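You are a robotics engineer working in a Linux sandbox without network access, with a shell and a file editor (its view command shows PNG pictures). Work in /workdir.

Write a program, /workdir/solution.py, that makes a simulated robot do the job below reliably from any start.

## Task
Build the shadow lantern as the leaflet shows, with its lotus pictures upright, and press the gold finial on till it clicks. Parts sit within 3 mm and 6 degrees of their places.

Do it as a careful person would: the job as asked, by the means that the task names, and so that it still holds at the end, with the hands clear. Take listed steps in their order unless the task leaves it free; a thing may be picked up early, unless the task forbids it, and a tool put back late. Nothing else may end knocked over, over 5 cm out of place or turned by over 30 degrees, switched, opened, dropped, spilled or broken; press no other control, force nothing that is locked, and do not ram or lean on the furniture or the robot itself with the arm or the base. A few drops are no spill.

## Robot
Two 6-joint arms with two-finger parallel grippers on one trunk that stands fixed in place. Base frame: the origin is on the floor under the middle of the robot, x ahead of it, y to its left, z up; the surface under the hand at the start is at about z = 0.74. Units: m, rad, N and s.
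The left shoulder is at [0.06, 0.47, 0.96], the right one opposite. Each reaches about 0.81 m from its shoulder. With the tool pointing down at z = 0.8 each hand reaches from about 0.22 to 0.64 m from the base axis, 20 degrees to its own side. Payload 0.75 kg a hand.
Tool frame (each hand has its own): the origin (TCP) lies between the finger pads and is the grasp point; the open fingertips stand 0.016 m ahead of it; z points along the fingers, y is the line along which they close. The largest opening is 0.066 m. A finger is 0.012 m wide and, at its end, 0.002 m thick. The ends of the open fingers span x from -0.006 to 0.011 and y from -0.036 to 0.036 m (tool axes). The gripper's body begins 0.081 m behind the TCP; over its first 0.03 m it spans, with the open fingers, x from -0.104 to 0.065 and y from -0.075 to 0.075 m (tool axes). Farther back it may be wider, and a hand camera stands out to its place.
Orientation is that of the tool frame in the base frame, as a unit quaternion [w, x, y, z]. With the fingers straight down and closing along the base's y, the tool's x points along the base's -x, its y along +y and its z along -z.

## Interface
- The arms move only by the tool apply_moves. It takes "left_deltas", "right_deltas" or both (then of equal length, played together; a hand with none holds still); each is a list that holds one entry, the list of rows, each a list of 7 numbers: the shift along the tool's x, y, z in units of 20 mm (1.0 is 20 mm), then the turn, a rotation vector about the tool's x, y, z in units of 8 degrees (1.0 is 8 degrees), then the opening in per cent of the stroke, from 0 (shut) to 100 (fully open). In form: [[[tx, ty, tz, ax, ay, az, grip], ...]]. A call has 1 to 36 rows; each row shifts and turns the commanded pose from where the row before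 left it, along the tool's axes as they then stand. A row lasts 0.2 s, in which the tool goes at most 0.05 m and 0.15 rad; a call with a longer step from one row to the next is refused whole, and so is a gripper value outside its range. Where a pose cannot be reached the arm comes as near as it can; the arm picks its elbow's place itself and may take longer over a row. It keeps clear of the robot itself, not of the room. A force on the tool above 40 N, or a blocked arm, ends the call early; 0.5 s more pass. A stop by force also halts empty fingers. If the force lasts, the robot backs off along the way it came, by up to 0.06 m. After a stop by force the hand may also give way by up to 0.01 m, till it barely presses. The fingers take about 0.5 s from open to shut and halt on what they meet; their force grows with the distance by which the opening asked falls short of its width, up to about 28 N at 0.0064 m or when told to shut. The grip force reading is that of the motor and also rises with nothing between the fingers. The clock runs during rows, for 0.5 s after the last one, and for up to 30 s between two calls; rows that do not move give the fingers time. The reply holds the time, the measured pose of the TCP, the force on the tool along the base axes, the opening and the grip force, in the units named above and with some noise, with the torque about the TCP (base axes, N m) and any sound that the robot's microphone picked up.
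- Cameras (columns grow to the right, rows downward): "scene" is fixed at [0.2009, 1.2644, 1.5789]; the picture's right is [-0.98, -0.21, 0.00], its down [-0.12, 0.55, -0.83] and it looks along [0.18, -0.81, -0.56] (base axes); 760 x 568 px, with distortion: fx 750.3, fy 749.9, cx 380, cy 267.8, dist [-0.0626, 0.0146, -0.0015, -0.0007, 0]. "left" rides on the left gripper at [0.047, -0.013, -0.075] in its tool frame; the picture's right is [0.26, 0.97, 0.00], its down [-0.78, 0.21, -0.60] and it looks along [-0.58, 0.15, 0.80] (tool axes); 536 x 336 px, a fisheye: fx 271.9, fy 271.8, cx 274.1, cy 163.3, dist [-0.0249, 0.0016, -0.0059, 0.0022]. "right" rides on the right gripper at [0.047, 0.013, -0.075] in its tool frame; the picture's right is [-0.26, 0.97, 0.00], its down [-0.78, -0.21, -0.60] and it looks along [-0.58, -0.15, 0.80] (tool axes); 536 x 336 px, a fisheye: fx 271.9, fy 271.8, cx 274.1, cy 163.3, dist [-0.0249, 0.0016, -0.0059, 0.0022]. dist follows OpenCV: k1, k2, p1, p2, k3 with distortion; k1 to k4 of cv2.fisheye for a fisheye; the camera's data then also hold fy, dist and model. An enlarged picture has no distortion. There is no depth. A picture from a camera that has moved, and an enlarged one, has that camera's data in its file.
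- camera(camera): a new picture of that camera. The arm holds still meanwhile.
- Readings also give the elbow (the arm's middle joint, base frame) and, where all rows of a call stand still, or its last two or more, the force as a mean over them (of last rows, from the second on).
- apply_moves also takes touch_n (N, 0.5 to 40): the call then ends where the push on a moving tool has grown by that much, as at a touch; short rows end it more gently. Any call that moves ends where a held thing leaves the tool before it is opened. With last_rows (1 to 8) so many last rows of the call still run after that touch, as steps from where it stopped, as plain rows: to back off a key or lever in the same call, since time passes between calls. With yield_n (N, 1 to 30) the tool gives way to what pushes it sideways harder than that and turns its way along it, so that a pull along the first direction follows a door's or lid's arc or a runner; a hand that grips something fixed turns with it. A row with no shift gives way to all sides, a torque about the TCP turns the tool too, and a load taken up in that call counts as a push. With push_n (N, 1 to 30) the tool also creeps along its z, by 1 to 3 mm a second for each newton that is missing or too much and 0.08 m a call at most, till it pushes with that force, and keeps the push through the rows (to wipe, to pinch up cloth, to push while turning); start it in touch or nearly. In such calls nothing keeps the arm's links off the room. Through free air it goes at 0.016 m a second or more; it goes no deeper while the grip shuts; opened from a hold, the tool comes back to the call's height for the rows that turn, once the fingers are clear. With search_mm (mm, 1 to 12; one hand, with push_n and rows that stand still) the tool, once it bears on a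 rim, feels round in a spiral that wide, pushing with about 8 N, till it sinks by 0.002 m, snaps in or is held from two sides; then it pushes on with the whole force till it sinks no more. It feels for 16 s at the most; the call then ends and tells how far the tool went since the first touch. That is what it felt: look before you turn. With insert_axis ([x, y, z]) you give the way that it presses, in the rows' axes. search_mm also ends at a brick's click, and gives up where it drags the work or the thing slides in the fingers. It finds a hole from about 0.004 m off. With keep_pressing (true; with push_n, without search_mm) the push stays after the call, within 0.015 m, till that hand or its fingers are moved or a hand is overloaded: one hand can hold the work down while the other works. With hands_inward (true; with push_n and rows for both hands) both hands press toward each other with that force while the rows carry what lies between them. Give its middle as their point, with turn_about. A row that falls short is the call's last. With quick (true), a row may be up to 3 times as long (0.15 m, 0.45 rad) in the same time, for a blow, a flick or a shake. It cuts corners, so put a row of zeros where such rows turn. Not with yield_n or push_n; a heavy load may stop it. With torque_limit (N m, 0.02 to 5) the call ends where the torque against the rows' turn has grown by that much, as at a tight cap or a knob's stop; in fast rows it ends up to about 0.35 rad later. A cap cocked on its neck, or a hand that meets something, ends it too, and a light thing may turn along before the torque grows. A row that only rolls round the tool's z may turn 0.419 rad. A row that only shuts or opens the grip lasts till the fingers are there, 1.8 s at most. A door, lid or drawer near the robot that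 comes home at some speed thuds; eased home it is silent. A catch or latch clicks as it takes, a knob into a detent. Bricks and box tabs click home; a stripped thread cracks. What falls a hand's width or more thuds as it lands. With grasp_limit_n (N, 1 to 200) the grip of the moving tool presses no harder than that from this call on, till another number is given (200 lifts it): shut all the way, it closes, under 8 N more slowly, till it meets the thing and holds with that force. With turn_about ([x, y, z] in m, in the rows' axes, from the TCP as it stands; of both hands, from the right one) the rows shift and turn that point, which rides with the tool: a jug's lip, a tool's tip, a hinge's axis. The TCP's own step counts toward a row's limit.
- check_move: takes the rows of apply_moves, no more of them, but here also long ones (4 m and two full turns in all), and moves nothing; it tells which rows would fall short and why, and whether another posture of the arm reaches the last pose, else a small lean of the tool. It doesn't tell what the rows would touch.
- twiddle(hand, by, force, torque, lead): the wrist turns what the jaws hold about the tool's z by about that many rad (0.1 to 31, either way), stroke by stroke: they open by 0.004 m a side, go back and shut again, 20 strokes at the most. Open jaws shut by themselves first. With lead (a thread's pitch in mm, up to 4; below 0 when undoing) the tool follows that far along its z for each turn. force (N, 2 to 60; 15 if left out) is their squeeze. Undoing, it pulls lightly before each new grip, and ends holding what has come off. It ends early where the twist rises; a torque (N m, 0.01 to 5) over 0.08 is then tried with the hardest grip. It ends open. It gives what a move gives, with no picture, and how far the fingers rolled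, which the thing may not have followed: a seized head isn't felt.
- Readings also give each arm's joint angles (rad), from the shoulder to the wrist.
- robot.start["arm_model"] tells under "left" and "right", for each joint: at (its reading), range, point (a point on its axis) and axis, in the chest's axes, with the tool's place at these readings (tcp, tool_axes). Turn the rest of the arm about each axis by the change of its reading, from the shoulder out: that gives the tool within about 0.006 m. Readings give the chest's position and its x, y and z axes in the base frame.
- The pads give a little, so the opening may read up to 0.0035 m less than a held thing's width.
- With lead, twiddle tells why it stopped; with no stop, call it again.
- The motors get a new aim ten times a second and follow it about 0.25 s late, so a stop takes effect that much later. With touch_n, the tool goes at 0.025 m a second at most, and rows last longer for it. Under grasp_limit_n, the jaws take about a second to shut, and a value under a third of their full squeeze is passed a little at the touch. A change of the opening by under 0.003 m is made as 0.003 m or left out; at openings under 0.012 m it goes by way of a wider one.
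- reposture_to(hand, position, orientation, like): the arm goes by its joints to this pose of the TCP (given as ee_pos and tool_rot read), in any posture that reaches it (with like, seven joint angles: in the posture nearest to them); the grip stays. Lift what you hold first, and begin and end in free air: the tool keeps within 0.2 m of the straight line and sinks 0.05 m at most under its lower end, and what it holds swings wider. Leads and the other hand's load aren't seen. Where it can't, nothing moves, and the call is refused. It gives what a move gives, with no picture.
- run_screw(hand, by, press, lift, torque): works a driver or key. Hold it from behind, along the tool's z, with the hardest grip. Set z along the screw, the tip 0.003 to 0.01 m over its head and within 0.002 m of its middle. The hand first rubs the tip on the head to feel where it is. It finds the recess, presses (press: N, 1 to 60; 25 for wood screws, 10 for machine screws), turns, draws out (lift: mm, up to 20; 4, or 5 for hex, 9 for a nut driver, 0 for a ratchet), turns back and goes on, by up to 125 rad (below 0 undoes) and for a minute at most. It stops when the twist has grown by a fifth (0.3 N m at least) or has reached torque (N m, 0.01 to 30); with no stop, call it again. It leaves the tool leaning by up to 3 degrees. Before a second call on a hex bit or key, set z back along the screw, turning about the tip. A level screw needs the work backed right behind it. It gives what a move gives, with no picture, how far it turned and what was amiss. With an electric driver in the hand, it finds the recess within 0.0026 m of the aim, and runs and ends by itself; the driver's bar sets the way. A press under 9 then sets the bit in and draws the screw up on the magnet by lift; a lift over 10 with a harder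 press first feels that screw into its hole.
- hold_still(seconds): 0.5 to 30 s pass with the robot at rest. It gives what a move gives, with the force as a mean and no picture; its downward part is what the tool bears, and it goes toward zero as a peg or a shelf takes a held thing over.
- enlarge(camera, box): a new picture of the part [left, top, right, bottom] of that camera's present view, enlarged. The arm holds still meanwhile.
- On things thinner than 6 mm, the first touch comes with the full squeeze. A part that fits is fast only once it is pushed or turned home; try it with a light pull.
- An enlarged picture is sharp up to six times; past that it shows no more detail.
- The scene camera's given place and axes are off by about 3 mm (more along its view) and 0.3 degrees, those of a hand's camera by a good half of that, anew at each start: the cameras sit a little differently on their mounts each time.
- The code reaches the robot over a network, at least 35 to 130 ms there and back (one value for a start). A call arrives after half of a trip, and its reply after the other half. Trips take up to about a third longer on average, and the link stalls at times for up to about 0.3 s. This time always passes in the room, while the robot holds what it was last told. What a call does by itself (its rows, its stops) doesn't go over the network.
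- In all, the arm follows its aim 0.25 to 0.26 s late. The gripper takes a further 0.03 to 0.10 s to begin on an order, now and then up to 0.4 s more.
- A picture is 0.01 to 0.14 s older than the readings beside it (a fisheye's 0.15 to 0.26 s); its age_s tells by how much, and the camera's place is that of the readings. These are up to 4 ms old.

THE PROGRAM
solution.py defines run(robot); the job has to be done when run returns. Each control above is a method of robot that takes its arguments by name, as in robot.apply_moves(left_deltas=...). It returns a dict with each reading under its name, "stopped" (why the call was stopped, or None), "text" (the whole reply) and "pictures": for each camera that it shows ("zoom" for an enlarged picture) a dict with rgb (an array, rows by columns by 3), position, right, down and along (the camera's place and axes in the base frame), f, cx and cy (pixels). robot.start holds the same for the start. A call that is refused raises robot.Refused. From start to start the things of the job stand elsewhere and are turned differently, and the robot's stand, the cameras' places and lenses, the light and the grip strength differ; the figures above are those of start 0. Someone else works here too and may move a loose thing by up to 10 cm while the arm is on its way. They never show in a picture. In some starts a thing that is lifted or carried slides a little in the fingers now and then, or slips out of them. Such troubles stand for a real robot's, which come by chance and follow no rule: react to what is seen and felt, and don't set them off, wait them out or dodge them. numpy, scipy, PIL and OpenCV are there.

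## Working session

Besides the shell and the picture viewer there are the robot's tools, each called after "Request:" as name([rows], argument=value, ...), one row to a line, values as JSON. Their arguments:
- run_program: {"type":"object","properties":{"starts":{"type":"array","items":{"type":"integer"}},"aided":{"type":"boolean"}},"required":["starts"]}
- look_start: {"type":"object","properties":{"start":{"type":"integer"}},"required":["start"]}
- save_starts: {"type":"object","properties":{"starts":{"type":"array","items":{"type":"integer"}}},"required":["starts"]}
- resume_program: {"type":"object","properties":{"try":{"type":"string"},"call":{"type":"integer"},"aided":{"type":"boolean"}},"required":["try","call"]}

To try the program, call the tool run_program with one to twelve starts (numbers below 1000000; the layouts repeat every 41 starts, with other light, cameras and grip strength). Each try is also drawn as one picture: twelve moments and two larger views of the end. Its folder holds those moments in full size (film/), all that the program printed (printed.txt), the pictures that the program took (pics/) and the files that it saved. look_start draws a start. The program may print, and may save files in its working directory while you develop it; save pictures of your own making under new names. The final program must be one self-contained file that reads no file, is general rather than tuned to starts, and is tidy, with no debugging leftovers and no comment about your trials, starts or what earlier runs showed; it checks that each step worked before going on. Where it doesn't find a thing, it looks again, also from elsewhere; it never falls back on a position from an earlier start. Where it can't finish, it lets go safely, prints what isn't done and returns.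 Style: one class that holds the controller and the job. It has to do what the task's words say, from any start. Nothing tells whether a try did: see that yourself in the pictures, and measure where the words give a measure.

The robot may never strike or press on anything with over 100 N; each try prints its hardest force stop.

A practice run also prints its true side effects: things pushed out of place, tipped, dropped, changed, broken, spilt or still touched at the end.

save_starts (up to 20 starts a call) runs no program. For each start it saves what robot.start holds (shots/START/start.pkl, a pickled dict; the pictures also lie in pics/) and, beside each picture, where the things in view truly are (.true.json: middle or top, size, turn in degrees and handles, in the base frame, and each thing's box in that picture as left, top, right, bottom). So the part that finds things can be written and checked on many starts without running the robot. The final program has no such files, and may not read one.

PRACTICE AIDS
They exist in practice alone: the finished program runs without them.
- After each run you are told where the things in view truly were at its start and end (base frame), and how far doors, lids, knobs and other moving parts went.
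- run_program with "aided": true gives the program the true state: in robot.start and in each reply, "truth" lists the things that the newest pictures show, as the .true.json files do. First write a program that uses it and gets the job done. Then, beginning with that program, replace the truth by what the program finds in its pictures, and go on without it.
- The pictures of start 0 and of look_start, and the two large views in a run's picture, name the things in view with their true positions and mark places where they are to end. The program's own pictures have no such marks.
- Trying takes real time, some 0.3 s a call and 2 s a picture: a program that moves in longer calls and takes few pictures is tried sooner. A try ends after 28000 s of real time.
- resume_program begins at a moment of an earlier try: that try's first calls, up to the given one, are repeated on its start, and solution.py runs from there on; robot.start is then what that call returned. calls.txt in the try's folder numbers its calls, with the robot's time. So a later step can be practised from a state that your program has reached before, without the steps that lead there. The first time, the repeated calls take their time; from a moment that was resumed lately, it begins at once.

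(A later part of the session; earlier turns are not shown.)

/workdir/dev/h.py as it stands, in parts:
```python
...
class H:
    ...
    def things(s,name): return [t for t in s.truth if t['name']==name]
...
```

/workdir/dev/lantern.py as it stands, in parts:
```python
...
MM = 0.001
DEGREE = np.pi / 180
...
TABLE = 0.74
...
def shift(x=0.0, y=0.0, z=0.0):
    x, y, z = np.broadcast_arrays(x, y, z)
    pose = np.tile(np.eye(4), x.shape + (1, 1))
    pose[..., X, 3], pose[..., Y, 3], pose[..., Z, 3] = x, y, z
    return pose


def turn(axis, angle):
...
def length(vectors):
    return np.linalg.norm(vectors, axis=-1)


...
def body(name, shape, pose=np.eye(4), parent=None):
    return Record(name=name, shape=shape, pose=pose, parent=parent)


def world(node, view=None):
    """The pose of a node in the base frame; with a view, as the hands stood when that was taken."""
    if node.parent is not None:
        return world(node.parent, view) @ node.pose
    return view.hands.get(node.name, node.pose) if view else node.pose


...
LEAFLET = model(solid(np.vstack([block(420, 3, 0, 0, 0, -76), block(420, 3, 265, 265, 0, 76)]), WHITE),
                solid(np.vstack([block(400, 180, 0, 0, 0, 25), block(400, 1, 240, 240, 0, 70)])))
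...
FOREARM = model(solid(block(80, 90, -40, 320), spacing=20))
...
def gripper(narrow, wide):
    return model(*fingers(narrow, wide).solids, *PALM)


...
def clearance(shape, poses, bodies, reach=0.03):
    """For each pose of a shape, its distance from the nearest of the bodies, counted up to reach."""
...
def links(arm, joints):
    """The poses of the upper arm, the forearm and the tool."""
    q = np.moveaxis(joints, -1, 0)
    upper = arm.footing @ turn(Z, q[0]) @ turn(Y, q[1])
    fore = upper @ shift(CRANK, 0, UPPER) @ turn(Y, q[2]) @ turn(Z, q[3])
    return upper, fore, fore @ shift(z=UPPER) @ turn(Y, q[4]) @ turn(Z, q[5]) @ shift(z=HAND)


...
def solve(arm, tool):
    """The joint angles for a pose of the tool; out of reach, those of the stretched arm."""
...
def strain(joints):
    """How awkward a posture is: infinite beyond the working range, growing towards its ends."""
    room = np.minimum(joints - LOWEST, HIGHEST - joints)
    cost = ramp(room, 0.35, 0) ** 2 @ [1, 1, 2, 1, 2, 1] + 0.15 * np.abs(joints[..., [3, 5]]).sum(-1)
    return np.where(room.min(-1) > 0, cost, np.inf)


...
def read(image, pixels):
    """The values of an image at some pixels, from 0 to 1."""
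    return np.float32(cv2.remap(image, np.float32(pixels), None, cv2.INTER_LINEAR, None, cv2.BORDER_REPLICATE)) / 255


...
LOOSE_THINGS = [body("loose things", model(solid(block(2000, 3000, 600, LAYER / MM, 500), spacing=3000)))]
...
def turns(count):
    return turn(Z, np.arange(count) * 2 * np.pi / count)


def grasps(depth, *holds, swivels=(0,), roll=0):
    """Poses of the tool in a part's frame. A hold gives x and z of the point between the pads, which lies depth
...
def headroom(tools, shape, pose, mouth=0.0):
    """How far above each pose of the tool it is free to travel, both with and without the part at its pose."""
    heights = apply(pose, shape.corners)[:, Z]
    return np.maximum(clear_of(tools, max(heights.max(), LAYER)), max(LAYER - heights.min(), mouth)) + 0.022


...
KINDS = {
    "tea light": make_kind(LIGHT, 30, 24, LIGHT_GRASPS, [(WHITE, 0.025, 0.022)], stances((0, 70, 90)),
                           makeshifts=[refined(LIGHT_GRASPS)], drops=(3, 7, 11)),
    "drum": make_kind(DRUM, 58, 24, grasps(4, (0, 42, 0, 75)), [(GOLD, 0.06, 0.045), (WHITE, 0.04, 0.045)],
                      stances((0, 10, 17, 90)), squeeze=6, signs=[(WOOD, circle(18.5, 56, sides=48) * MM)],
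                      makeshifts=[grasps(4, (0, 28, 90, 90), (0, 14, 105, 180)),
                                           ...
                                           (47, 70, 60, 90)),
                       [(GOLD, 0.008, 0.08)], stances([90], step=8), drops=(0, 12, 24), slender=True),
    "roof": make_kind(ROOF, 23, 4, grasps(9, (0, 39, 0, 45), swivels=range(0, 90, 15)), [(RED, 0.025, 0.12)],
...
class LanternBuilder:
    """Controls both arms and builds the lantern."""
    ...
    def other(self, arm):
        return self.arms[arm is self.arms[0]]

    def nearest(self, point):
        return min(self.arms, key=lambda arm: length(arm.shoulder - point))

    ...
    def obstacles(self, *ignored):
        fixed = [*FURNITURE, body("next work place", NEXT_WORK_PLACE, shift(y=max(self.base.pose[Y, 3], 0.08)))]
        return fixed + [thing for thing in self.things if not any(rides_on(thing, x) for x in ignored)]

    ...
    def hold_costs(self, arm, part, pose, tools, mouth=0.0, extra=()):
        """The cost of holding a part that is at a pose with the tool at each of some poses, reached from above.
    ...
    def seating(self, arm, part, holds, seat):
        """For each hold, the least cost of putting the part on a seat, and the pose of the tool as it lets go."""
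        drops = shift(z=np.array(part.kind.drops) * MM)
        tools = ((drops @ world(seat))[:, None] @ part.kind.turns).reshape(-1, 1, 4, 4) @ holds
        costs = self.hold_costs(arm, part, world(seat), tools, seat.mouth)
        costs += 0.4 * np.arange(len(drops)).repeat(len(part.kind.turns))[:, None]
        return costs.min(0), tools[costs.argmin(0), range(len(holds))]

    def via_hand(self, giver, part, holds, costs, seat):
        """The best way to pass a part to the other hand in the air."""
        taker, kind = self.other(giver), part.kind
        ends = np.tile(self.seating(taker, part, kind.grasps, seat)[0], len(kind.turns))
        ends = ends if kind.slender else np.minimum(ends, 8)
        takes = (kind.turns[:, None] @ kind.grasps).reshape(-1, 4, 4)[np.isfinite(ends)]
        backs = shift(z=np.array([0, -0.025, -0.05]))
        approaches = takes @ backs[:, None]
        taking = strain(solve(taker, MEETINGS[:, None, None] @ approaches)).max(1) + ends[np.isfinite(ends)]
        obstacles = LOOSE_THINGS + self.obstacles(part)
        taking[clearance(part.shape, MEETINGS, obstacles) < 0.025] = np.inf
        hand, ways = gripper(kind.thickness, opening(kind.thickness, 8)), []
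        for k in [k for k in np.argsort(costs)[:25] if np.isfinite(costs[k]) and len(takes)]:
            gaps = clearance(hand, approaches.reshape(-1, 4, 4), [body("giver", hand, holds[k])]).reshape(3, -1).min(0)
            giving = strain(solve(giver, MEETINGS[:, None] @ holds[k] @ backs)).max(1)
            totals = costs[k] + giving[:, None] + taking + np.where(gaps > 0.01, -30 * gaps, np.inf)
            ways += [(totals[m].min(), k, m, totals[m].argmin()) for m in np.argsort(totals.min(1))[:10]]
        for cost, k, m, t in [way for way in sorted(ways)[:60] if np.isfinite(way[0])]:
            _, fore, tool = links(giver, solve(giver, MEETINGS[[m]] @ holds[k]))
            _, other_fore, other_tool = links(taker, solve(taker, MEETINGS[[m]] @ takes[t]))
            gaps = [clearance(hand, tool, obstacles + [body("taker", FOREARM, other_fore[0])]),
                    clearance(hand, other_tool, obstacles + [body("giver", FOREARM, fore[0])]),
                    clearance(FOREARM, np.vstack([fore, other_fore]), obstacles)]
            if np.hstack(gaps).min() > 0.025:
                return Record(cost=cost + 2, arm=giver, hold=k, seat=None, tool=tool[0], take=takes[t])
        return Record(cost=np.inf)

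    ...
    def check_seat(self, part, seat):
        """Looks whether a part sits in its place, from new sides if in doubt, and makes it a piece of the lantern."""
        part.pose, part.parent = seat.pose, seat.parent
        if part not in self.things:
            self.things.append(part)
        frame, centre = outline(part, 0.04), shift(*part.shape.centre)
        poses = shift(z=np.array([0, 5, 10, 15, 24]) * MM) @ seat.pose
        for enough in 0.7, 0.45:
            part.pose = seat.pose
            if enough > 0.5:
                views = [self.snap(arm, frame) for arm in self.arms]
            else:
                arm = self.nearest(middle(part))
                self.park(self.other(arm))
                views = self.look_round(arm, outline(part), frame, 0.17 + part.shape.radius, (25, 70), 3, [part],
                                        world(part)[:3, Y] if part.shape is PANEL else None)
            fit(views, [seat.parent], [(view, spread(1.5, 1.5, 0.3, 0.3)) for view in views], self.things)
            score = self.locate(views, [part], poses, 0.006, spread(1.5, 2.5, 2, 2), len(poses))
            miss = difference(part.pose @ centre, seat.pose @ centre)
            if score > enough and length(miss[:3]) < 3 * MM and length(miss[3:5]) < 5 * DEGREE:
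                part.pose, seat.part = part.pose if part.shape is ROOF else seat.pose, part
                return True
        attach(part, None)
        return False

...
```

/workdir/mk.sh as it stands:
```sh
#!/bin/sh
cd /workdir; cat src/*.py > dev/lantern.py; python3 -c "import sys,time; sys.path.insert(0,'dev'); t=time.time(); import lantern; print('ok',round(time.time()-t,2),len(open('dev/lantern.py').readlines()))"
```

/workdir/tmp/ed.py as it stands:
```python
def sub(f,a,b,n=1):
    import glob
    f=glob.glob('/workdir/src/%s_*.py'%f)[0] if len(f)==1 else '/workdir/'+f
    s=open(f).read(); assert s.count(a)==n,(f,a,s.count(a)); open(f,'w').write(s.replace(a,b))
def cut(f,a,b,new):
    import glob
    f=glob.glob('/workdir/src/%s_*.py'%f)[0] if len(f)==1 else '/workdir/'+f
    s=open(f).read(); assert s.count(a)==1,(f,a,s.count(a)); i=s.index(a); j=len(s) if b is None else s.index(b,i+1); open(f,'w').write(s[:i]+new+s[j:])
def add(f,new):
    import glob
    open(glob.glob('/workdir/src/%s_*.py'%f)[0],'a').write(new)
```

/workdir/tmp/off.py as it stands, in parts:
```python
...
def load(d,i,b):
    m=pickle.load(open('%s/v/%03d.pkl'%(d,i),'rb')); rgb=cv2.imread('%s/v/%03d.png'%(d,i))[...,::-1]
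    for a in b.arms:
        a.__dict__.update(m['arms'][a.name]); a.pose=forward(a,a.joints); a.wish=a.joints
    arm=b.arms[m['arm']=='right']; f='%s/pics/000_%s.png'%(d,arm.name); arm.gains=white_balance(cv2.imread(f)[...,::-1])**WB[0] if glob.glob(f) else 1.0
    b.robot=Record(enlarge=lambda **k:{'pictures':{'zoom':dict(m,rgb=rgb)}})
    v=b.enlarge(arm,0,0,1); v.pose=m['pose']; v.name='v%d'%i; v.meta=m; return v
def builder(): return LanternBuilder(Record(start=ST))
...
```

Request:
run_program(starts=[937], aided=true)

```text
start 937: the program ran to its end; ended at 1530 s after 747 calls; force stops 0; side effects: none; picture: runs/056_start937/film.png
truly, at the start (base frame, m): lantern base middle [0.498, 0.039, 0.799], turned -94.0 degrees; lantern post middle [0.557, 0.379, 0.827], turned -95.0 degrees; lantern post middle [0.552, 0.319, 0.827], turned -95.0 degrees; lantern post middle [0.547, 0.259, 0.827], turned -95.0 degrees; lantern post middle [0.542, 0.199, 0.827], turned -95.0 degrees; lantern roof middle [0.444, 0.462, 0.774], turned 170.0 degrees; lotus panel middle [0.484, -0.169, 0.809], turned -90.0 degrees; lotus panel middle [0.484, -0.301, 0.809], turned -90.0 degrees; lotus panel middle [0.554, -0.169, 0.809], turned -90.0 degrees; lotus panel middle [0.554, -0.301, 0.809], turned -90.0 degrees; battery tea light middle [0.359, -0.413, 0.764], turned -2.0 degrees; battery tea light middle [0.293, -0.245, 0.773], turned 124.0 degrees; shadow drum middle [0.413, -0.171, 0.778], turned 58.0 degrees; lantern finial middle [0.368, -0.013, 0.751], turned 138.0 degrees; lantern post board middle [0.445, 0.298, 0.753], turned -95.0 degrees; lantern panel board middle [0.441, -0.235, 0.753], turned -90.0 degrees
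truly, at the end (base frame, m): lantern base middle [0.498, 0.039, 0.799], turned -94.0 degrees; lantern post middle [0.549, -0.02, 0.825], turned -4.0 degrees; lantern post middle [0.557, 0.09, 0.825], turned -4.0 degrees; lantern post middle [0.439, -0.012, 0.825], turned 175.0 degrees; lantern post middle [0.447, 0.098, 0.825], turned -94.0 degrees; lantern roof middle [0.499, 0.038, 0.914], turned -4.0 degrees; lotus panel middle [0.494, -0.016, 0.827], turned 176.0 degrees; lotus panel middle [0.552, 0.034, 0.827], turned -94.0 degrees; lotus panel middle [0.443, 0.042, 0.827], turned -94.0 degrees; lotus panel middle [0.502, 0.093, 0.827], turned -4.0 degrees; battery tea light middle [0.5, 0.066, 0.771], turned 44.0 degrees; shadow drum middle [0.497, 0.039, 0.834], turned 140.0 degrees; lantern finial middle [0.499, 0.038, 0.949], turned 121.0 degrees
The lantern is built.
```

```bash
cd /workdir; cp backup/055/solution.py solution.py; grep -E "plan panel|grip .* panel|sight_load .*None|CHECKPOINT|install panel" runs/056_start937/log.txt | cut -c1-190 | sed -n '8,60p'; ls runs/056_start937/ck; sed -n 30,80p tmp/fake.py; cat tmp/mc.py
```

```text
  777 #354 CHECKPOINT 
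  863 #395 CHECKPOINT 
  863 #395 > install panel
  875 #400   plan panel 3 panel -> rec cost 6.9 right hand tool z [0.25, 0.43, -0.87] 
  893 #410   grip right panel 3 -> None w 2.9 [ 20.4   0.5 123. ] ax[-28.7   0.1] DOWN 
  897 #412  plan panel 3 panel -> rec cost 6.3 right hand tool z [0.25, 0.43, -0.87] 
  920 #419   sight_load right None -> True inhand [ 32.6   0.3 121.9] ax[-31.7   0.1] DOWN mine-true [-3.3 -5.3  0.4] tilt 3 cpu 1.0
  942 #427   grip left panel 3 -> None w 2.9 [89.  -0.1 81.8] ax[-49.6  -0. ] DOWN 
  949 #430  plan panel 3 panel -> rec cost 5.0 left panel tool z [-0.06, -0.86, -0.5] 
 1032 #465 CHECKPOINT 
 1032 #465 > install panel
 1044 #471   plan panel 1 panel -> rec cost 2.2 right panel tool z [0.86, -0.06, -0.5] 
 1057 #480   grip right panel 1 -> None w 2.9 [115.6   0.3  38.7] ax[-49.8   0.1] DOWN 
 1061 #482  plan panel 1 panel -> rec cost 1.3 right panel tool z [0.87, -0.06, -0.5] 
 1148 #515 CHECKPOINT 
 1148 #515 > install panel
 1161 #521   plan panel 4 panel -> rec cost 2.6 right hand tool z [-0.43, 0.75, -0.5] 
 1177 #530   grip right panel 4 -> None w 2.9 [-35.3  -0.6  80.1] ax[49.6  0.3] DOWN 
 1181 #532  plan panel 4 panel -> rec cost 1.9 right hand tool z [-0.44, 0.75, -0.5] 
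 1203 #538   sight_load right None -> True inhand [-35.2  -0.1  79.6] ax[49.5  0. ] DOWN mine-true [-2.4 -4.7 -0. ] tilt 0 cpu 1.0
 1217 #544   grip left panel 4 -> None w 2.9 [ 61.5   0.7 103.7] ax[-28.9  -0.2] DOWN 
 1224 #547  plan panel 4 panel -> rec cost 0.4 left panel tool z [0.5, -0.04, -0.86] 
 1327 #589 CHECKPOINT 
 1327 #589 > install panel
 1339 #594   plan panel 2 panel -> rec cost 1.4 right panel tool z [0.05, 0.71, -0.71] 
 1356 #604   grip right panel 2 -> None w 2.9 [102.7   0.3  67.8] ax[-40.6  -0.1] DOWN 
 1360 #606  plan panel 2 panel -> rec cost 0.7 right panel tool z [0.05, 0.71, -0.71] 
 1451 #643 CHECKPOINT 
 1559 #698 CHECKPOINT 
 1656 #741 CHECKPOINT 
129_287.6.pkl
174_385.6.pkl
220_469.0.pkl
269_573.3.pkl
312_661.0.pkl
354_752.2.pkl
395_828.4.pkl
42_104.5.pkl
465_968.1.pkl
515_1061.6.pkl
589_1216.5.pkl
643_1316.7.pkl
698_1419.3.pkl
741_1514.1.pkl
95_222.7.pkl
    if len(path): arm.joints=arm.wish=arm.aim=np.array(path[-1]); arm.pose=forward(arm,arm.joints)
    arm.width=arm.grip*OPEN*MM/100 if arm.grip else span(s.cur.kind,inverse(world(s.cur))@arm.pose)*MM
B.follow=follow; B.snap=lambda s,a,p:Record(name='v'); B.locate=lambda *a,**k:1; L.fit=lambda *a,**k:0; L.agreement=lambda *a:1; B.still_there=lambda *a:True; B.press=lambda s,*a:setattr(s,'clicked',True); B.fit_load=lambda *a:True
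L.turn_over_if_wrong=lambda *a:False
def w(n,f):
    o=getattr(B,n)
    def g(s,*a,**k): return f(o,s,*a,**k)
    setattr(B,n,g)
def pick(o,s,part,*a): s.cur=part; s.say.append('| '+part.name[:5]); return o(s,part,*a)
w('pick',pick)
def draw(o,s,part,*a): s.cur=part; s.say.append('| draw DT9'); return o(s,part,*a)
w('draw_board',draw); B.relocate=lambda *a:0
def plan(o,s,part,seat,starts):
    r=o(s,part,seat,starts)
    if len(starts)==1 or 1: s.say.append('%s%s%.1f'%(r.arm.name[0].upper(),'' if r.seat is seat else 'h' if r.seat is None else 't',r.cost)) if len(starts)>1 or part.parent else 0
    return r
w('plan',plan)
def van(o,s,*a,**k):
    r=o(s,*a,**k)
    if not r: s.say.append('NOVIEW')
    return r
w('vantage',van)
def rec(o,s): raise LookupError(str(sys.exc_info()[1]))
w('recover',rec); L.print=lambda *a:0
def one(k):
    t=time.process_time(); b=setup(k); ok='ok'
    try: b.build()
    except LookupError as e: ok='FAIL '+str(e)
    except Exception: ok=traceback.format_exc()[-330:]
    return '%d %s %.0fs cpu%.0f'%(k,ok,b.rows*.2,time.process_time()-t),b.say
if __name__=='__main__':
    from multiprocessing import Pool
    ks=[int(a) for a in sys.argv[2:]] or list(TR)
    for h,s in Pool(2).imap(one,ks):
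        print(h,' '.join(s if sys.argv[1]=='v' else [x for x in s if x[:3] in('HIT','LIM','NOV')]+(s[-4:] if 'ok' not in h else [])),flush=True)
from fake import *
B.look_round=lambda s,*a:[0]; B.sight_load=lambda *a:True
def reach(o,s,arm,q): s.follow(arm,[q])
w('reach',reach)
ORDER=list(KINDS)
def stage(b,kind):
    """put all earlier parts in their seats"""
    for seat in b.seats:
        if ORDER.index(seat.name)<ORDER.index(kind):
            p=[p for p in b.parts if p.kind is seat.kind and p not in [s.part for s in b.seats]][0]
            p.pose,p.parent,seat.part=seat.pose,b.base,p
    if kind=='finial': b.seats[-1].ready=True
def moved(b,part,rng):
    others=[t for t in b.things if t is not part and t.shape is not BOARD]+[PLATFORM]
    for _ in range(200):
        r,a=rng.uniform(.03,.1),rng.uniform(0,7); c=middle(part); x,y=c[0]+r*np.cos(a),c[1]+r*np.sin(a)
        R=np.eye(4); R[:3,:3]=world(part)[:3,:3]
        if part.shape is not FINIAL: R=stances([0 if R[2,2]>.8 else 90])[0] if part.shape is not ROOF else turn(Z,np.arctan2(R[1,0],R[0,0]))
        R=turn(Z,rng.uniform(-.3,.3) if R[2,2]>.8 else rng.uniform(0,7))@R
        P=resting(part.shape,R,x,y,b.floor)
        if np.ptp(b.floor(apply(P,part.shape.corners)))==0 and clearance(part.shape,P[None],others,.04)[0]>.012: return P
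def trial(a):
    k,kind,seed=a; rng=np.random.default_rng([k,seed,ORDER.index(kind)]); b=setup(k)
    ps=[p for p in b.parts if p.kind is KINDS[kind]]
    if not ps: return None
    stage(b,kind); part=ps[seed%len(ps)]; P=moved(b,part,rng)
    if P is None: return None
    part.pose=P; seat=[s for s in b.seats if s.name==kind][seed//2%len(ps)]; b.cur=part
    near=[(t.name,round(clearance(part.shape,P[None],[t],.1)[0]*1e3)) for t in b.things+[PLATFORM] if t is not part and t.shape is not BOARD and clearance(part.shape,P[None],[t],.1)[0]<.06]
    info='%s %s ax%s %s'%(a,(middle(part)*1e3).round(),P[:3,2].round(1),near)
    try:
        for _ in range(4):
            if b.advance(part,seat): break
        else: return kind,'LOOP',info,b.say
    except (RuntimeError,LookupError) as e: return kind,'FAIL '+str(e)[:30],info,b.say
    return kind,'ok',info,b.say
if __name__=='__main__':
    from multiprocessing import Pool
    import collections
    kinds=[ORDER[int(c)] for c in sys.argv[1]]; n=int(sys.argv[2]); C=collections.Counter()
    for r in Pool(2).imap(trial,[(k,kind,s) for kind in kinds for k in TR for s in range(n)]):
        if r:
            C[r[0],r[1][:4]]+=1
            if r[1]!='ok': print(r[1],r[2],' '.join(r[3][-4:]),flush=True)
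    print(C)
```

```bash
cd /workdir/tmp && cat > d13.py <<'EOF'
from off import *
def shared():
    m={}
    for k,v in vars(L).items():
        if isinstance(v,L.Record): m[k]=v
        elif isinstance(v,list) and v and isinstance(v[0],L.Record): m.update({'%s/%d'%(k,i):x for i,x in enumerate(v)})
        elif k=='KINDS': m.update({'K/'+n:x for n,x in v.items()})
    return m
def restore(f):
    m=shared()
    class U(pickle.Unpickler):
        def persistent_load(s,k): return m[k]
    d,st,tr=U(open(f,'rb')).load(); b=LanternBuilder.__new__(LanternBuilder); b.__dict__.update(d); b.attempts=[]; return b
def detail(b,arm,part,seat,hold):
    for d in part.kind.drops:
      for T in part.kind.turns:
        flat=(shift(z=d*MM)@world(seat)@T@hold)[None]; lifts=np.outer([0,.1,.4,1],headroom(flat,part.shape,world(seat),seat.mouth)); P=solve(arm,shift(z=lifts)@flat)[:,0]
        if np.isfinite(strain(P)).sum()>1:
            _,fore,tool=links(arm,P); hand=gripper(4,10); obs=b.obstacles(part)
            print('    drop',d,'strain',strain(P),'ptp %.1f'%np.ptp(P[:,3]),'gap',clearance(hand,tool,obs,.012)*1e3,'fore',(clearance(FOREARM,fore,obs)-.015)*1e3,'q0',P[0].round(2).tolist(),'q3',P[3].round(2).tolist())
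if __name__=='__main__':
    b=restore('/workdir/runs/056_start937/ck/395_828.4.pkl'); part=[p for p in b.parts if p.name=='panel 3'][0]; rng=np.random.default_rng(0)
    for seat in [s for s in b.seats if s.name=='panel']:
        print('seat',world(seat)[:3,3]*1e3)
        for arm in b.arms:
            H=part.kind.grasps; c=b.seating(arm,part,H,seat)[0]; o=np.argsort(c)[:4]; o=o[np.isfinite(c[o])]
            for k in o:
                N=np.array([H[k]@shift(rng.normal(0,.002),0,rng.normal(0,.002))@turn(Y,rng.normal(0,.04))@turn(X,rng.normal(0,.004)) for _ in range(40)]); n=b.seating(arm,part,N,seat)[0]
                print('  ',arm.name,k,H[k,:3,3]*1e3,'tilt %.0f'%np.degrees(np.arctan2(H[k,0,2],-H[k,2,2])),'cost %.1f'%c[k],'lost %.2f'%np.isinf(n).mean())
                if c[k]>3 and k==o[0]: detail(b,arm,part,seat,H[k])
EOF
OMP_NUM_THREADS=1 python3 d13.py
```

```text
seat [440.5  39.1 767.3]
   left 15 [ -0.6  -0.  119. ] tilt -30 cost 0.5 lost 0.00
   left 5 [-25.6  -0.  119. ] tilt -30 cost 0.5 lost 0.03
   left 7 [-24.3  -0.  118.9] tilt -45 cost 0.5 lost 0.00
   left 4 [-20.4   0.  116. ] tilt -30 cost 0.6 lost 0.00
   right 7 [-24.3  -0.  118.9] tilt -45 cost 0.7 lost 0.03
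   right 17 [  0.7  -0.  118.9] tilt -45 cost 1.3 lost 0.00
   right 6 [-20.1   0.  114.7] tilt -45 cost 1.4 lost 0.03
   right 9 [-23.   -0.  118.6] tilt -60 cost 1.4 lost 0.00
seat [550.2  31.2 767.3]
   left 29 [ 27.   -0.  118.6] tilt -60 cost 4.8 lost 0.70
    drop 0 strain [0.6 0.6 0.4 0.8] ptp 0.2 gap [-4.6  0.4 12.  12. ] fore [15. 15. 15. 15.] q0 [-0.44, 0.95, 0.99, -1.15, 1.08, 1.72] q3 [-0.44, 0.83, 0.68, -1.0, 1.29, 1.31]
    drop 12 strain [0.6 0.5 0.4 1.2] ptp 0.2 gap [-0.6  2.6 12.  12. ] fore [15. 15. 15. 15.] q0 [-0.44, 0.93, 0.98, -1.14, 1.09, 1.69] q3 [-0.44, 0.83, 0.63, -0.98, 1.31, 1.27]
    drop 24 strain [0.5 0.5 0.4 1.7] ptp 0.2 gap [ 1.4 12.  12.  12. ] fore [15. 15. 15. 15.] q0 [-0.44, 0.91, 0.97, -1.13, 1.1, 1.66] q3 [-0.44, 0.85, 0.56, -0.97, 1.34, 1.23]
seat [499.3  90.  767.3]
   left 5 [-25.6  -0.  119. ] tilt -30 cost 0.4 lost 0.00
   left 15 [ -0.6  -0.  119. ] tilt -30 cost 0.5 lost 0.00
   left 7 [-24.3  -0.  118.9] tilt -45 cost 0.6 lost 0.00
   left 4 [-20.4   0.  116. ] tilt -30 cost 0.6 lost 0.00
seat [491.4 -19.7 767.3]
   left 9 [-23.   -0.  118.6] tilt -60 cost 1.8 lost 0.00
   left 19 [  2.   -0.  118.6] tilt -60 cost 2.5 lost 0.00
   left 8 [-20.    0.  113.4] tilt -60 cost 2.8 lost 0.07
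   left 18 [  5.    0.  113.4] tilt -60 cost 3.2 lost 0.00
   right 9 [-23.   -0.  118.6] tilt -60 cost 1.3 lost 0.00
   right 8 [-20.    0.  113.4] tilt -60 cost 2.1 lost 0.03
   right 19 [  2.   -0.  118.6] tilt -60 cost 2.5 lost 0.00
   right 17 [  0.7  -0.  118.9] tilt -45 cost 2.5 lost 0.03
```

```bash
cd /workdir/tmp && cat > e33.py <<'EOF'
from ed import *
cut('f','        drops = shift(z=np.array(part.kind.drops) * MM)','    def via_hand(','''        drops = np.array(part.kind.drops) * MM
        poses = shift(z=drops) @ world(seat)
        tools = (poses[:, None] @ part.kind.turns)[:, :, None] @ holds
        costs = np.vstack([self.hold_costs(arm, part, poses[k], tools[k], seat.mouth - drop) + 0.4 * k
                           for k, drop in enumerate(drops)])
        return costs.min(0), np.concatenate(tools)[costs.argmin(0), range(len(holds))]

''')
EOF
cat > mc3.py <<'EOF'
from off import *
def trial(a):
    seed,var=a; rng=np.random.default_rng(seed); b=builder(); b.keep_out=LOOSE_THINGS
    x,y,yaw=rng.uniform(.44,.56),rng.uniform(-.05,.19),rng.uniform(-102,-62)
    b.base.pose=shift(x,y,TABLE)@turn(Z,np.radians(yaw)); b.things=[b.base,body('leaflet',LEAFLET,shift(x+.255,y,TABLE)@turn(Z,-np.pi/2))]
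    for s,p in zip(b.seats[:7],b.parts): p.pose,p.parent=s.pose,b.base; b.things.append(p)
    K=KINDS['panel']; K.grasps,K.drops=VAR[var]; out=[]
    seats=sorted([s for s in b.seats if s.name=='panel'],key=lambda s:-length(world(s)[:3,3]-b.nearest(world(s)[:3,3]).shoulder))
    for seat,part in zip(seats,b.parts[7:11]):
        C=np.array([b.seating(arm,part,K.grasps,seat)[0] for arm in b.arms]); i,k=np.unravel_index(C.argmin(),C.shape)
        N=np.array([K.grasps[k]@shift(rng.normal(0,.002),0,rng.normal(0,.002))@turn(Y,rng.normal(0,.04)) for _ in range(30)])
        out.append((C.min(),np.isinf(b.seating(b.arms[i],part,N,seat)[0]).mean(),b.seating(b.arms[i],part,K.grasps[[k]],seat)[1][0][2,3]-(world(seat)@K.grasps[k])[2,3]))
        part.pose,part.parent=seat.pose,b.base; b.things.append(part)
    return (x,y,yaw),out
G=lambda xs,last:grasps(4,*[(x,114,0,last) for x in xs],(44,112,30,90),(47,70,60,90))
VAR={'now':(G((-25,0,25),60),(0,12,24)),'d36':(G((-25,0,25),60),(0,12,24,36)),'x36':(G((-38,-25,0,25),60),(0,12,24)),'x36+':(G((-38,-25,0,25,38),60),(0,12,24)),'t75':(G((-38,-25,0,25),75),(0,12,24)),'t75d36':(G((-38,-25,0,25),75),(0,12,24,36))}
if __name__=='__main__':
    from multiprocessing import Pool
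    for var in sys.argv[2:]:
        R=Pool(2).map(trial,[(s,var) for s in range(int(sys.argv[1]))]); O=np.array([r[1] for r in R]); w=O[...,0].max(1); lost=1-(1-O[...,1]).prod(1)
        print(var,'inf',np.isinf(w).sum(),'cost>4',(w>4).sum(),'>3',(w>3).sum(),'mean lost %.3f'%lost.mean(),'drops',np.unique(np.round(O[...,2]*1e3),return_counts=True))
        print('   ',[(np.round(np.array(r[0])*[1e3,1e3,1]).astype(int).tolist(),round(float(c),1),round(float(l),1)) for r,c,l in zip(R,w,lost) if l>.3][:14])
EOF
export OMP_NUM_THREADS=1; time python3 mc3.py 120 now; python3 e33.py; ../mk.sh; python3 mc3.py 120 now d36 x36 x36+ t75 t75d36
python3 - <<'EOF'
import pickle,glob,numpy as np
B={}
for f in glob.glob('/workdir/runs/0[345]*_start*/sight.pkl'):
    t=pickle.load(open(f,'rb')); T=t[2]; B[int(f.split('start')[1].split('/')[0])%41]=(round(T[0,3]*1e3),round(T[1,3]*1e3),round(np.degrees(np.arctan2(T[1,0],T[0,0]))))
print(sorted(B.items(),key=lambda x:-x[1][0])[:16])
EOF
```

```text
now inf 23 cost>4 27 >3 38 mean lost 0.232 drops (array([ 0., 12., 24.]), array([377,  85,  18]))
    [([508, 53, -98], inf, 1.0), ([541, -11, -80], inf, 1.0), ([523, 104, -97], inf, 1.0), ([524, 25, -97], inf, 1.0), ([548, -34, -75], inf, 1.0), ([524, 109, -99], inf, 1.0), ([528, 116, -64], 4.0, 0.4), ([554, 134, -97], inf, 1.0), ([549, -31, -91], inf, 1.0), ([553, 24, -92], inf, 1.0), ([553, 76, -99], inf, 1.0), ([551, 116, -99], inf, 1.0), ([541, -48, -93], inf, 1.0), ([499, 23, -91], 4.5, 0.5)]
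ok 0.45 1862
now inf 13 cost>4 24 >3 33 mean lost 0.195 drops (array([ 0., 12., 24.]), array([366,  69,  45]))
    [([508, 53, -98], 5.5, 0.7), ([541, -11, -80], 5.5, 0.7), ([523, 104, -97], 5.2, 0.5), ([524, 25, -97], inf, 1.0), ([548, -34, -75], inf, 1.0), ([524, 109, -99], inf, 1.0), ([500, 79, -97], 2.9, 0.3), ([528, 116, -64], 4.0, 0.4), ([554, 134, -97], inf, 1.0), ([549, -31, -91], inf, 1.0), ([553, 24, -92], inf, 1.0), ([553, 76, -99], inf, 1.0), ([551, 116, -99], inf, 1.0), ([541, -48, -93], 5.3, 0.7)]
d36 inf 5 cost>4 9 >3 15 mean lost 0.064 drops (array([ 0., 12., 24., 36.]), array([358,  55,  14,  53]))
    [([554, 134, -97], inf, 1.0), ([553, 24, -92], inf, 1.0), ([553, 76, -99], inf, 1.0), ([551, 116, -99], inf, 1.0), ([553, 154, -99], inf, 1.0), ([543, 102, -97], 6.1, 0.5)]
x36 inf 13 cost>4 24 >3 33 mean lost 0.195 drops (array([ 0., 12., 24.]), array([366,  69,  45]))
    [([508, 53, -98], 5.5, 0.7), ([541, -11, -80], 5.5, 0.7), ([523, 104, -97], 5.2, 0.5), ([524, 25, -97], inf, 1.0), ([548, -34, -75], inf, 1.0), ([524, 109, -99], inf, 1.0), ([500, 79, -97], 2.9, 0.3), ([528, 116, -64], 4.0, 0.4), ([554, 134, -97], inf, 1.0), ([549, -31, -91], inf, 1.0), ([553, 24, -92], inf, 1.0), ([553, 76, -99], inf, 1.0), ([551, 116, -99], inf, 1.0), ([541, -48, -93], 5.3, 0.7)]
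x36+ inf 13 cost>4 24 >3 33 mean lost 0.195 drops (array([ 0., 12., 24.]), array([366,  69,  45]))
    [([508, 53, -98], 5.5, 0.7), ([541, -11, -80], 5.5, 0.7), ([523, 104, -97], 5.2, 0.5), ([524, 25, -97], inf, 1.0), ([548, -34, -75], inf, 1.0), ([524, 109, -99], inf, 1.0), ([500, 79, -97], 2.9, 0.3), ([528, 116, -64], 4.0, 0.4), ([554, 134, -97], inf, 1.0), ([549, -31, -91], inf, 1.0), ([553, 24, -92], inf, 1.0), ([553, 76, -99], inf, 1.0), ([551, 116, -99], inf, 1.0), ([541, -48, -93], 5.3, 0.7)]
t75 inf 7 cost>4 17 >3 33 mean lost 0.150 drops (array([ 0., 12., 24.]), array([360,  69,  51]))
    [([508, 53, -98], 4.1, 0.5), ([541, -11, -80], 4.1, 0.4), ([523, 104, -97], 4.0, 0.4), ([524, 25, -97], 4.2, 0.4), ([548, -34, -75], 4.3, 0.4), ([524, 109, -99], 4.6, 0.4), ([500, 79, -97], 2.9, 0.3), ([528, 116, -64], 4.0, 0.4), ([554, 134, -97], inf, 1.0), ([549, -31, -91], inf, 1.0), ([553, 24, -92], inf, 1.0), ([553, 76, -99], inf, 1.0), ([551, 116, -99], inf, 1.0), ([541, -48, -93], 4.0, 0.4)]
t75d36 inf 5 cost>4 9 >3 15 mean lost 0.062 drops (array([ 0., 12., 24., 36.]), array([358,  55,  14,  53]))
    [([554, 134, -97], inf, 1.0), ([553, 24, -92], inf, 1.0), ([553, 76, -99], inf, 1.0), ([551, 116, -99], inf, 1.0), ([553, 154, -99], inf, 1.0), ([543, 102, -97], 6.1, 0.5)]
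[(16, (548, 54, -77)), (9, (513, 97, -91)), (37, (503, 63, -65)), (15, (503, 89, -72)), (35, (496, 36, -94)), (13, (490, 72, -99)), (24, (480, 63, -88)), (26, (475, 183, -90)), (28, (468, 37, -83)), (4, (466, 11, -97)), (10, (459, 173, -91)), (7, (459, -2, -86)), (18, (456, 117, -74)), (17, (452, -43, -66)), (2, (448, 46, -93)), (8, (446, 6, -102))]
real	0m21.297s
user	0m39.987s
sys	0m0.514s
```

```bash
cd /workdir/tmp && python3 - <<'EOF'
s=open('mc3.py').read()
s=s.replace("if __name__","""VAR.update({'d48':(G((-25,0,25),60),(0,12,24,36,48)),'t75d48':(G((-25,0,25),75),(0,12,24,36,48)),'t90d48':(G((-25,0,25),90),(0,12,24,36,48)),'t75d36b':(G((-25,0,25),75),(0,12,24,36)),'t75d40':(G((-25,0,25),75),(0,12,24,40)),
 'fine':(np.vstack([G((-25,0,25),75),G((-25,0,25),60)[:30]@turn(Y,0)@turn(Y,np.tile([1,-1],15)*7.5*DEGREE)]),(0,12,24,36,48))})
if __name__""")
open('mc3.py','w').write(s)
EOF
export OMP_NUM_THREADS=1; python3 mc3.py 120 d48 t75d36b t75d40 t75d48 t90d48 fine
cat > d14.py <<'EOF'
from d13 import *
import mc3
b=builder(); x,y,yaw=.553,.076,-99
b.base.pose=shift(x,y,TABLE)@turn(Z,np.radians(yaw)); b.things=[b.base,body('leaflet',LEAFLET,shift(x+.255,y,TABLE)@turn(Z,-np.pi/2))]
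for s,p in zip(b.seats[:7],b.parts): p.pose,p.parent=s.pose,b.base; b.things.append(p)
K=KINDS['panel']; K.grasps,K.drops=mc3.VAR['t90d48']; part=b.parts[7]
for seat in b.seats:
    print(seat.name,world(seat)[:3,3]*1e3,[b.seating(arm,Record(name='x',kind=seat.kind,shape=seat.shape,parent=None),seat.kind.grasps,seat)[0].min().round(1) for arm in b.arms]) if seat.name=='panel' else 0
seat=max([s for s in b.seats if s.name=='panel'],key=lambda s:world(s)[0,3])
for arm in b.arms:
  T=(world(seat)@K.turns)[:,None]@K.grasps; best=[]
  for h in (0,.05,.1,.135,.157):
    Tl=shift(z=h)@T; w=length((Tl[...,:3,3]-.2*Tl[...,:3,2])-arm.shoulder); best.append(round(w.min()*1e3))
  print(arm.name,best)
EOF
python3 d14.py
```

```text
d48 inf 5 cost>4 6 >3 6 mean lost 0.054 drops (array([ 0., 12., 24., 36., 48.]), array([358,  55,  14,  32,  21]))
    [([554, 134, -97], inf, 1.0), ([553, 24, -92], inf, 1.0), ([553, 76, -99], inf, 1.0), ([551, 116, -99], inf, 1.0), ([553, 154, -99], inf, 1.0), ([543, 102, -97], 4.3, 0.3)]
t75d36b inf 5 cost>4 9 >3 15 mean lost 0.062 drops (array([ 0., 12., 24., 36.]), array([358,  55,  14,  53]))
    [([554, 134, -97], inf, 1.0), ([553, 24, -92], inf, 1.0), ([553, 76, -99], inf, 1.0), ([551, 116, -99], inf, 1.0), ([553, 154, -99], inf, 1.0), ([543, 102, -97], 6.1, 0.5)]
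t75d40 inf 5 cost>4 6 >3 8 mean lost 0.054 drops (array([ 0., 12., 24., 40.]), array([358,  54,  14,  54]))
    [([554, 134, -97], inf, 1.0), ([553, 24, -92], inf, 1.0), ([553, 76, -99], inf, 1.0), ([551, 116, -99], inf, 1.0), ([553, 154, -99], inf, 1.0), ([543, 102, -97], 4.5, 0.3)]
t75d48 inf 5 cost>4 6 >3 6 mean lost 0.054 drops (array([ 0., 12., 24., 36., 48.]), array([358,  55,  14,  32,  21]))
    [([554, 134, -97], inf, 1.0), ([553, 24, -92], inf, 1.0), ([553, 76, -99], inf, 1.0), ([551, 116, -99], inf, 1.0), ([553, 154, -99], inf, 1.0), ([543, 102, -97], 4.3, 0.3)]
t90d48 inf 5 cost>4 6 >3 6 mean lost 0.054 drops (array([ 0., 12., 24., 36., 48.]), array([358,  55,  14,  32,  21]))
    [([554, 134, -97], inf, 1.0), ([553, 24, -92], inf, 1.0), ([553, 76, -99], inf, 1.0), ([551, 116, -99], inf, 1.0), ([553, 154, -99], inf, 1.0), ([543, 102, -97], 4.3, 0.3)]
fine inf 5 cost>4 6 >3 6 mean lost 0.051 drops (array([ 0., 12., 24., 36., 48.]), array([352,  72,   9,  28,  19]))
    [([554, 134, -97], inf, 1.0), ([553, 24, -92], inf, 1.0), ([553, 76, -99], inf, 1.0), ([551, 116, -99], inf, 1.0), ([553, 154, -99], inf, 1.0), ([543, 102, -97], 4.3, 0.3)]
panel [498.7  84.6 767.3] [np.float64(0.5), np.float64(1.9)]
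panel [607.3  67.4 767.3] [np.float64(inf), np.float64(inf)]
panel [561.6 130.3 767.3] [np.float64(0.4), np.float64(inf)]
panel [544.4  21.7 767.3] [np.float64(1.4), np.float64(4.3)]
left [608, 608, 607, 607, 607]
right [591, 587, 585, 585, 586]
```

```bash
cd /workdir/tmp && cat > e34.py <<'EOF'
from ed import *
sub('c','drops=(0, 12, 24), slender=True','drops=(0, 12, 24, 40), slender=True')
sub('g','np.array([0, 5, 10, 15, 24]) * MM','np.array([0, 5, 10, 15, 24, 40]) * MM')
sub('f','''        """The best way to pass a part to the other hand in the air."""
        taker, kind = self.other(giver), part.kind
        ends = np.tile(self.seating(taker, part, kind.grasps, seat)[0], len(kind.turns))
        ends = ends if kind.slender else np.minimum(ends, 8)
        takes = (kind.turns[:, None] @ kind.grasps).reshape(-1, 4, 4)[np.isfinite(ends)]
''','''        """The best way to pass a part to the other hand in the air, if need be only for that hand to pass it on."""
        taker, kind = self.other(giver), part.kind
        ends = np.minimum(self.seating(taker, part, kind.grasps, seat)[0], 20 if kind.slender else 8)
        takes = (kind.turns[:, None] @ kind.grasps).reshape(-1, 4, 4)
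''')
sub('f','''.max(1) + ends[np.isfinite(ends)]''','''.max(1) + np.tile(ends, len(kind.turns))''')
sub('f','''if np.isfinite(costs[k]) and len(takes)]:''','''if np.isfinite(costs[k])]:''')
EOF
python3 e34.py; ../mk.sh; awk 'length>120' ../dev/lantern.py
cat > mc4.py <<'EOF'
from off import *
def trial(seed):
    rng=np.random.default_rng(seed); b=builder(); b.keep_out=LOOSE_THINGS
    x,y,yaw=rng.uniform(.34,.56),rng.uniform(-.05,.19),rng.uniform(-110,-62)
    b.base.pose=shift(x,y,TABLE)@turn(Z,np.radians(yaw)); b.things=[b.base,body('leaflet',LEAFLET,shift(x+.255,y,TABLE)@turn(Z,-np.pi/2))]; out=[]
    seats=sorted(b.seats,key=lambda s:(list(KINDS).index(s.name),-length(world(s)[:3,3]-b.nearest(world(s)[:3,3]).shoulder)))
    for seat,part in zip(seats,b.parts):
        K=part.kind; C=np.array([b.seating(arm,part,K.grasps,seat)[0] for arm in b.arms]); i,k=np.unravel_index(C.argmin(),C.shape)
        N=np.array([K.grasps[k]@shift(rng.normal(0,.0015),0,rng.normal(0,.0015))@turn(Y,rng.normal(0,.03)) for _ in range(10)])
        out.append((C.min(),np.isinf(b.seating(b.arms[i],part,N,seat)[0]).mean()))
        part.pose,part.parent=seat.pose,b.base; b.things.append(part)
    return (x,y,yaw),out
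if __name__=='__main__':
    from multiprocessing import Pool
    R=Pool(2).map(trial,range(int(sys.argv[1]))); O=np.array([r[1] for r in R])
    print('inf ',np.isinf(O[...,0]).sum(0)); print('>3  ',(O[...,0]>3).sum(0)); print('lost',O[...,1].mean(0).round(3).tolist())
    for r,o in zip(R,O):
        if o[:,1].max()>.25: print(np.round(np.array(r[0])*[1e3,1e3,1]),[(int(k),round(float(o[k,0]),1),float(o[k,1])) for k in np.flatnonzero(o[:,1]>.25)])
EOF
time OMP_NUM_THREADS=1 python3 mc4.py 300
```

```text
ok 0.44 1861
inf  [0 0 0 1 0 0 0 7 0 0 0 0 0]
>3   [ 0  0  0  2  0  0  0 12  0  0  0  0  0]
lost [0.0, 0.0, 0.0, 0.007, 0.0, 0.0, 0.0, 0.025, 0.003, 0.0, 0.0, 0.0, 0.0]
[ 550.  134. -104.] [(7, inf, 1.0)]
[ 559.  155. -100.] [(7, inf, 1.0)]
[557.  80. -88.] [(3, 2.5, 0.4)]
[ 548.  154. -107.] [(7, inf, 1.0)]
[550. 126. -71.] [(8, 1.2, 0.3)]
[553.  71. -84.] [(3, inf, 1.0)]
[ 554.  140. -105.] [(7, inf, 1.0)]
[558.  79. -87.] [(3, 3.7, 0.5)]
[ 550.  114. -100.] [(7, inf, 1.0)]
[ 534.  170. -110.] [(7, inf, 1.0)]
[555.   5. -88.] [(7, 4.6, 0.3)]
[ 543.  142. -109.] [(7, inf, 1.0)]
real	3m52.707s
user	7m31.601s
sys	0m4.992s
```

```bash
cd /workdir; ls; ls backup; wc -l solution.py dev/lantern.py; diff solution.py dev/lantern.py
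```

```text
__pycache__
backup
dev
mk.sh
pics
runs
shots
solution.py
src
start0
tmp
052
055
  1861 solution.py
  1861 dev/lantern.py
  3722 total
800c800
<                        [(GOLD, 0.008, 0.08)], stances([90], step=8), drops=(0, 12, 24), slender=True),
---
>                        [(GOLD, 0.008, 0.08)], stances([90], step=8), drops=(0, 12, 24, 40), slender=True),
1374,1378c1374,1379
<         drops = shift(z=np.array(part.kind.drops) * MM)
<         tools = ((drops @ world(seat))[:, None] @ part.kind.turns).reshape(-1, 1, 4, 4) @ holds
<         costs = self.hold_costs(arm, part, world(seat), tools, seat.mouth)
<         costs += 0.4 * np.arange(len(drops)).repeat(len(part.kind.turns))[:, None]
<         return costs.min(0), tools[costs.argmin(0), range(len(holds))]
---
>         drops = np.array(part.kind.drops) * MM
>         poses = shift(z=drops) @ world(seat)
>         tools = (poses[:, None] @ part.kind.turns)[:, :, None] @ holds
>         costs = np.vstack([self.hold_costs(arm, part, poses[k], tools[k], seat.mouth - drop) + 0.4 * k
>                            for k, drop in enumerate(drops)])
>         return costs.min(0), np.concatenate(tools)[costs.argmin(0), range(len(holds))]
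1381c1382
<         """The best way to pass a part to the other hand in the air."""
---
>         """The best way to pass a part to the other hand in the air, if need be only for that hand to pass it on."""
1383,1385c1384,1385
<         ends = np.tile(self.seating(taker, part, kind.grasps, seat)[0], len(kind.turns))
<         ends = ends if kind.slender else np.minimum(ends, 8)
<         takes = (kind.turns[:, None] @ kind.grasps).reshape(-1, 4, 4)[np.isfinite(ends)]
---
>         ends = np.minimum(self.seating(taker, part, kind.grasps, seat)[0], 20 if kind.slender else 8)
>         takes = (kind.turns[:, None] @ kind.grasps).reshape(-1, 4, 4)
1388c1388
<         taking = strain(solve(taker, MEETINGS[:, None, None] @ approaches)).max(1) + ends[np.isfinite(ends)]
---
>         taking = strain(solve(taker, MEETINGS[:, None, None] @ approaches)).max(1) + np.tile(ends, len(kind.turns))
1392c1392
<         for k in [k for k in np.argsort(costs)[:25] if np.isfinite(costs[k]) and len(takes)]:
---
>         for k in [k for k in np.argsort(costs)[:25] if np.isfinite(costs[k])]:
1723c1723
<         poses = shift(z=np.array([0, 5, 10, 15, 24]) * MM) @ seat.pose
---
>         poses = shift(z=np.array([0, 5, 10, 15, 24, 40]) * MM) @ seat.pose
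```

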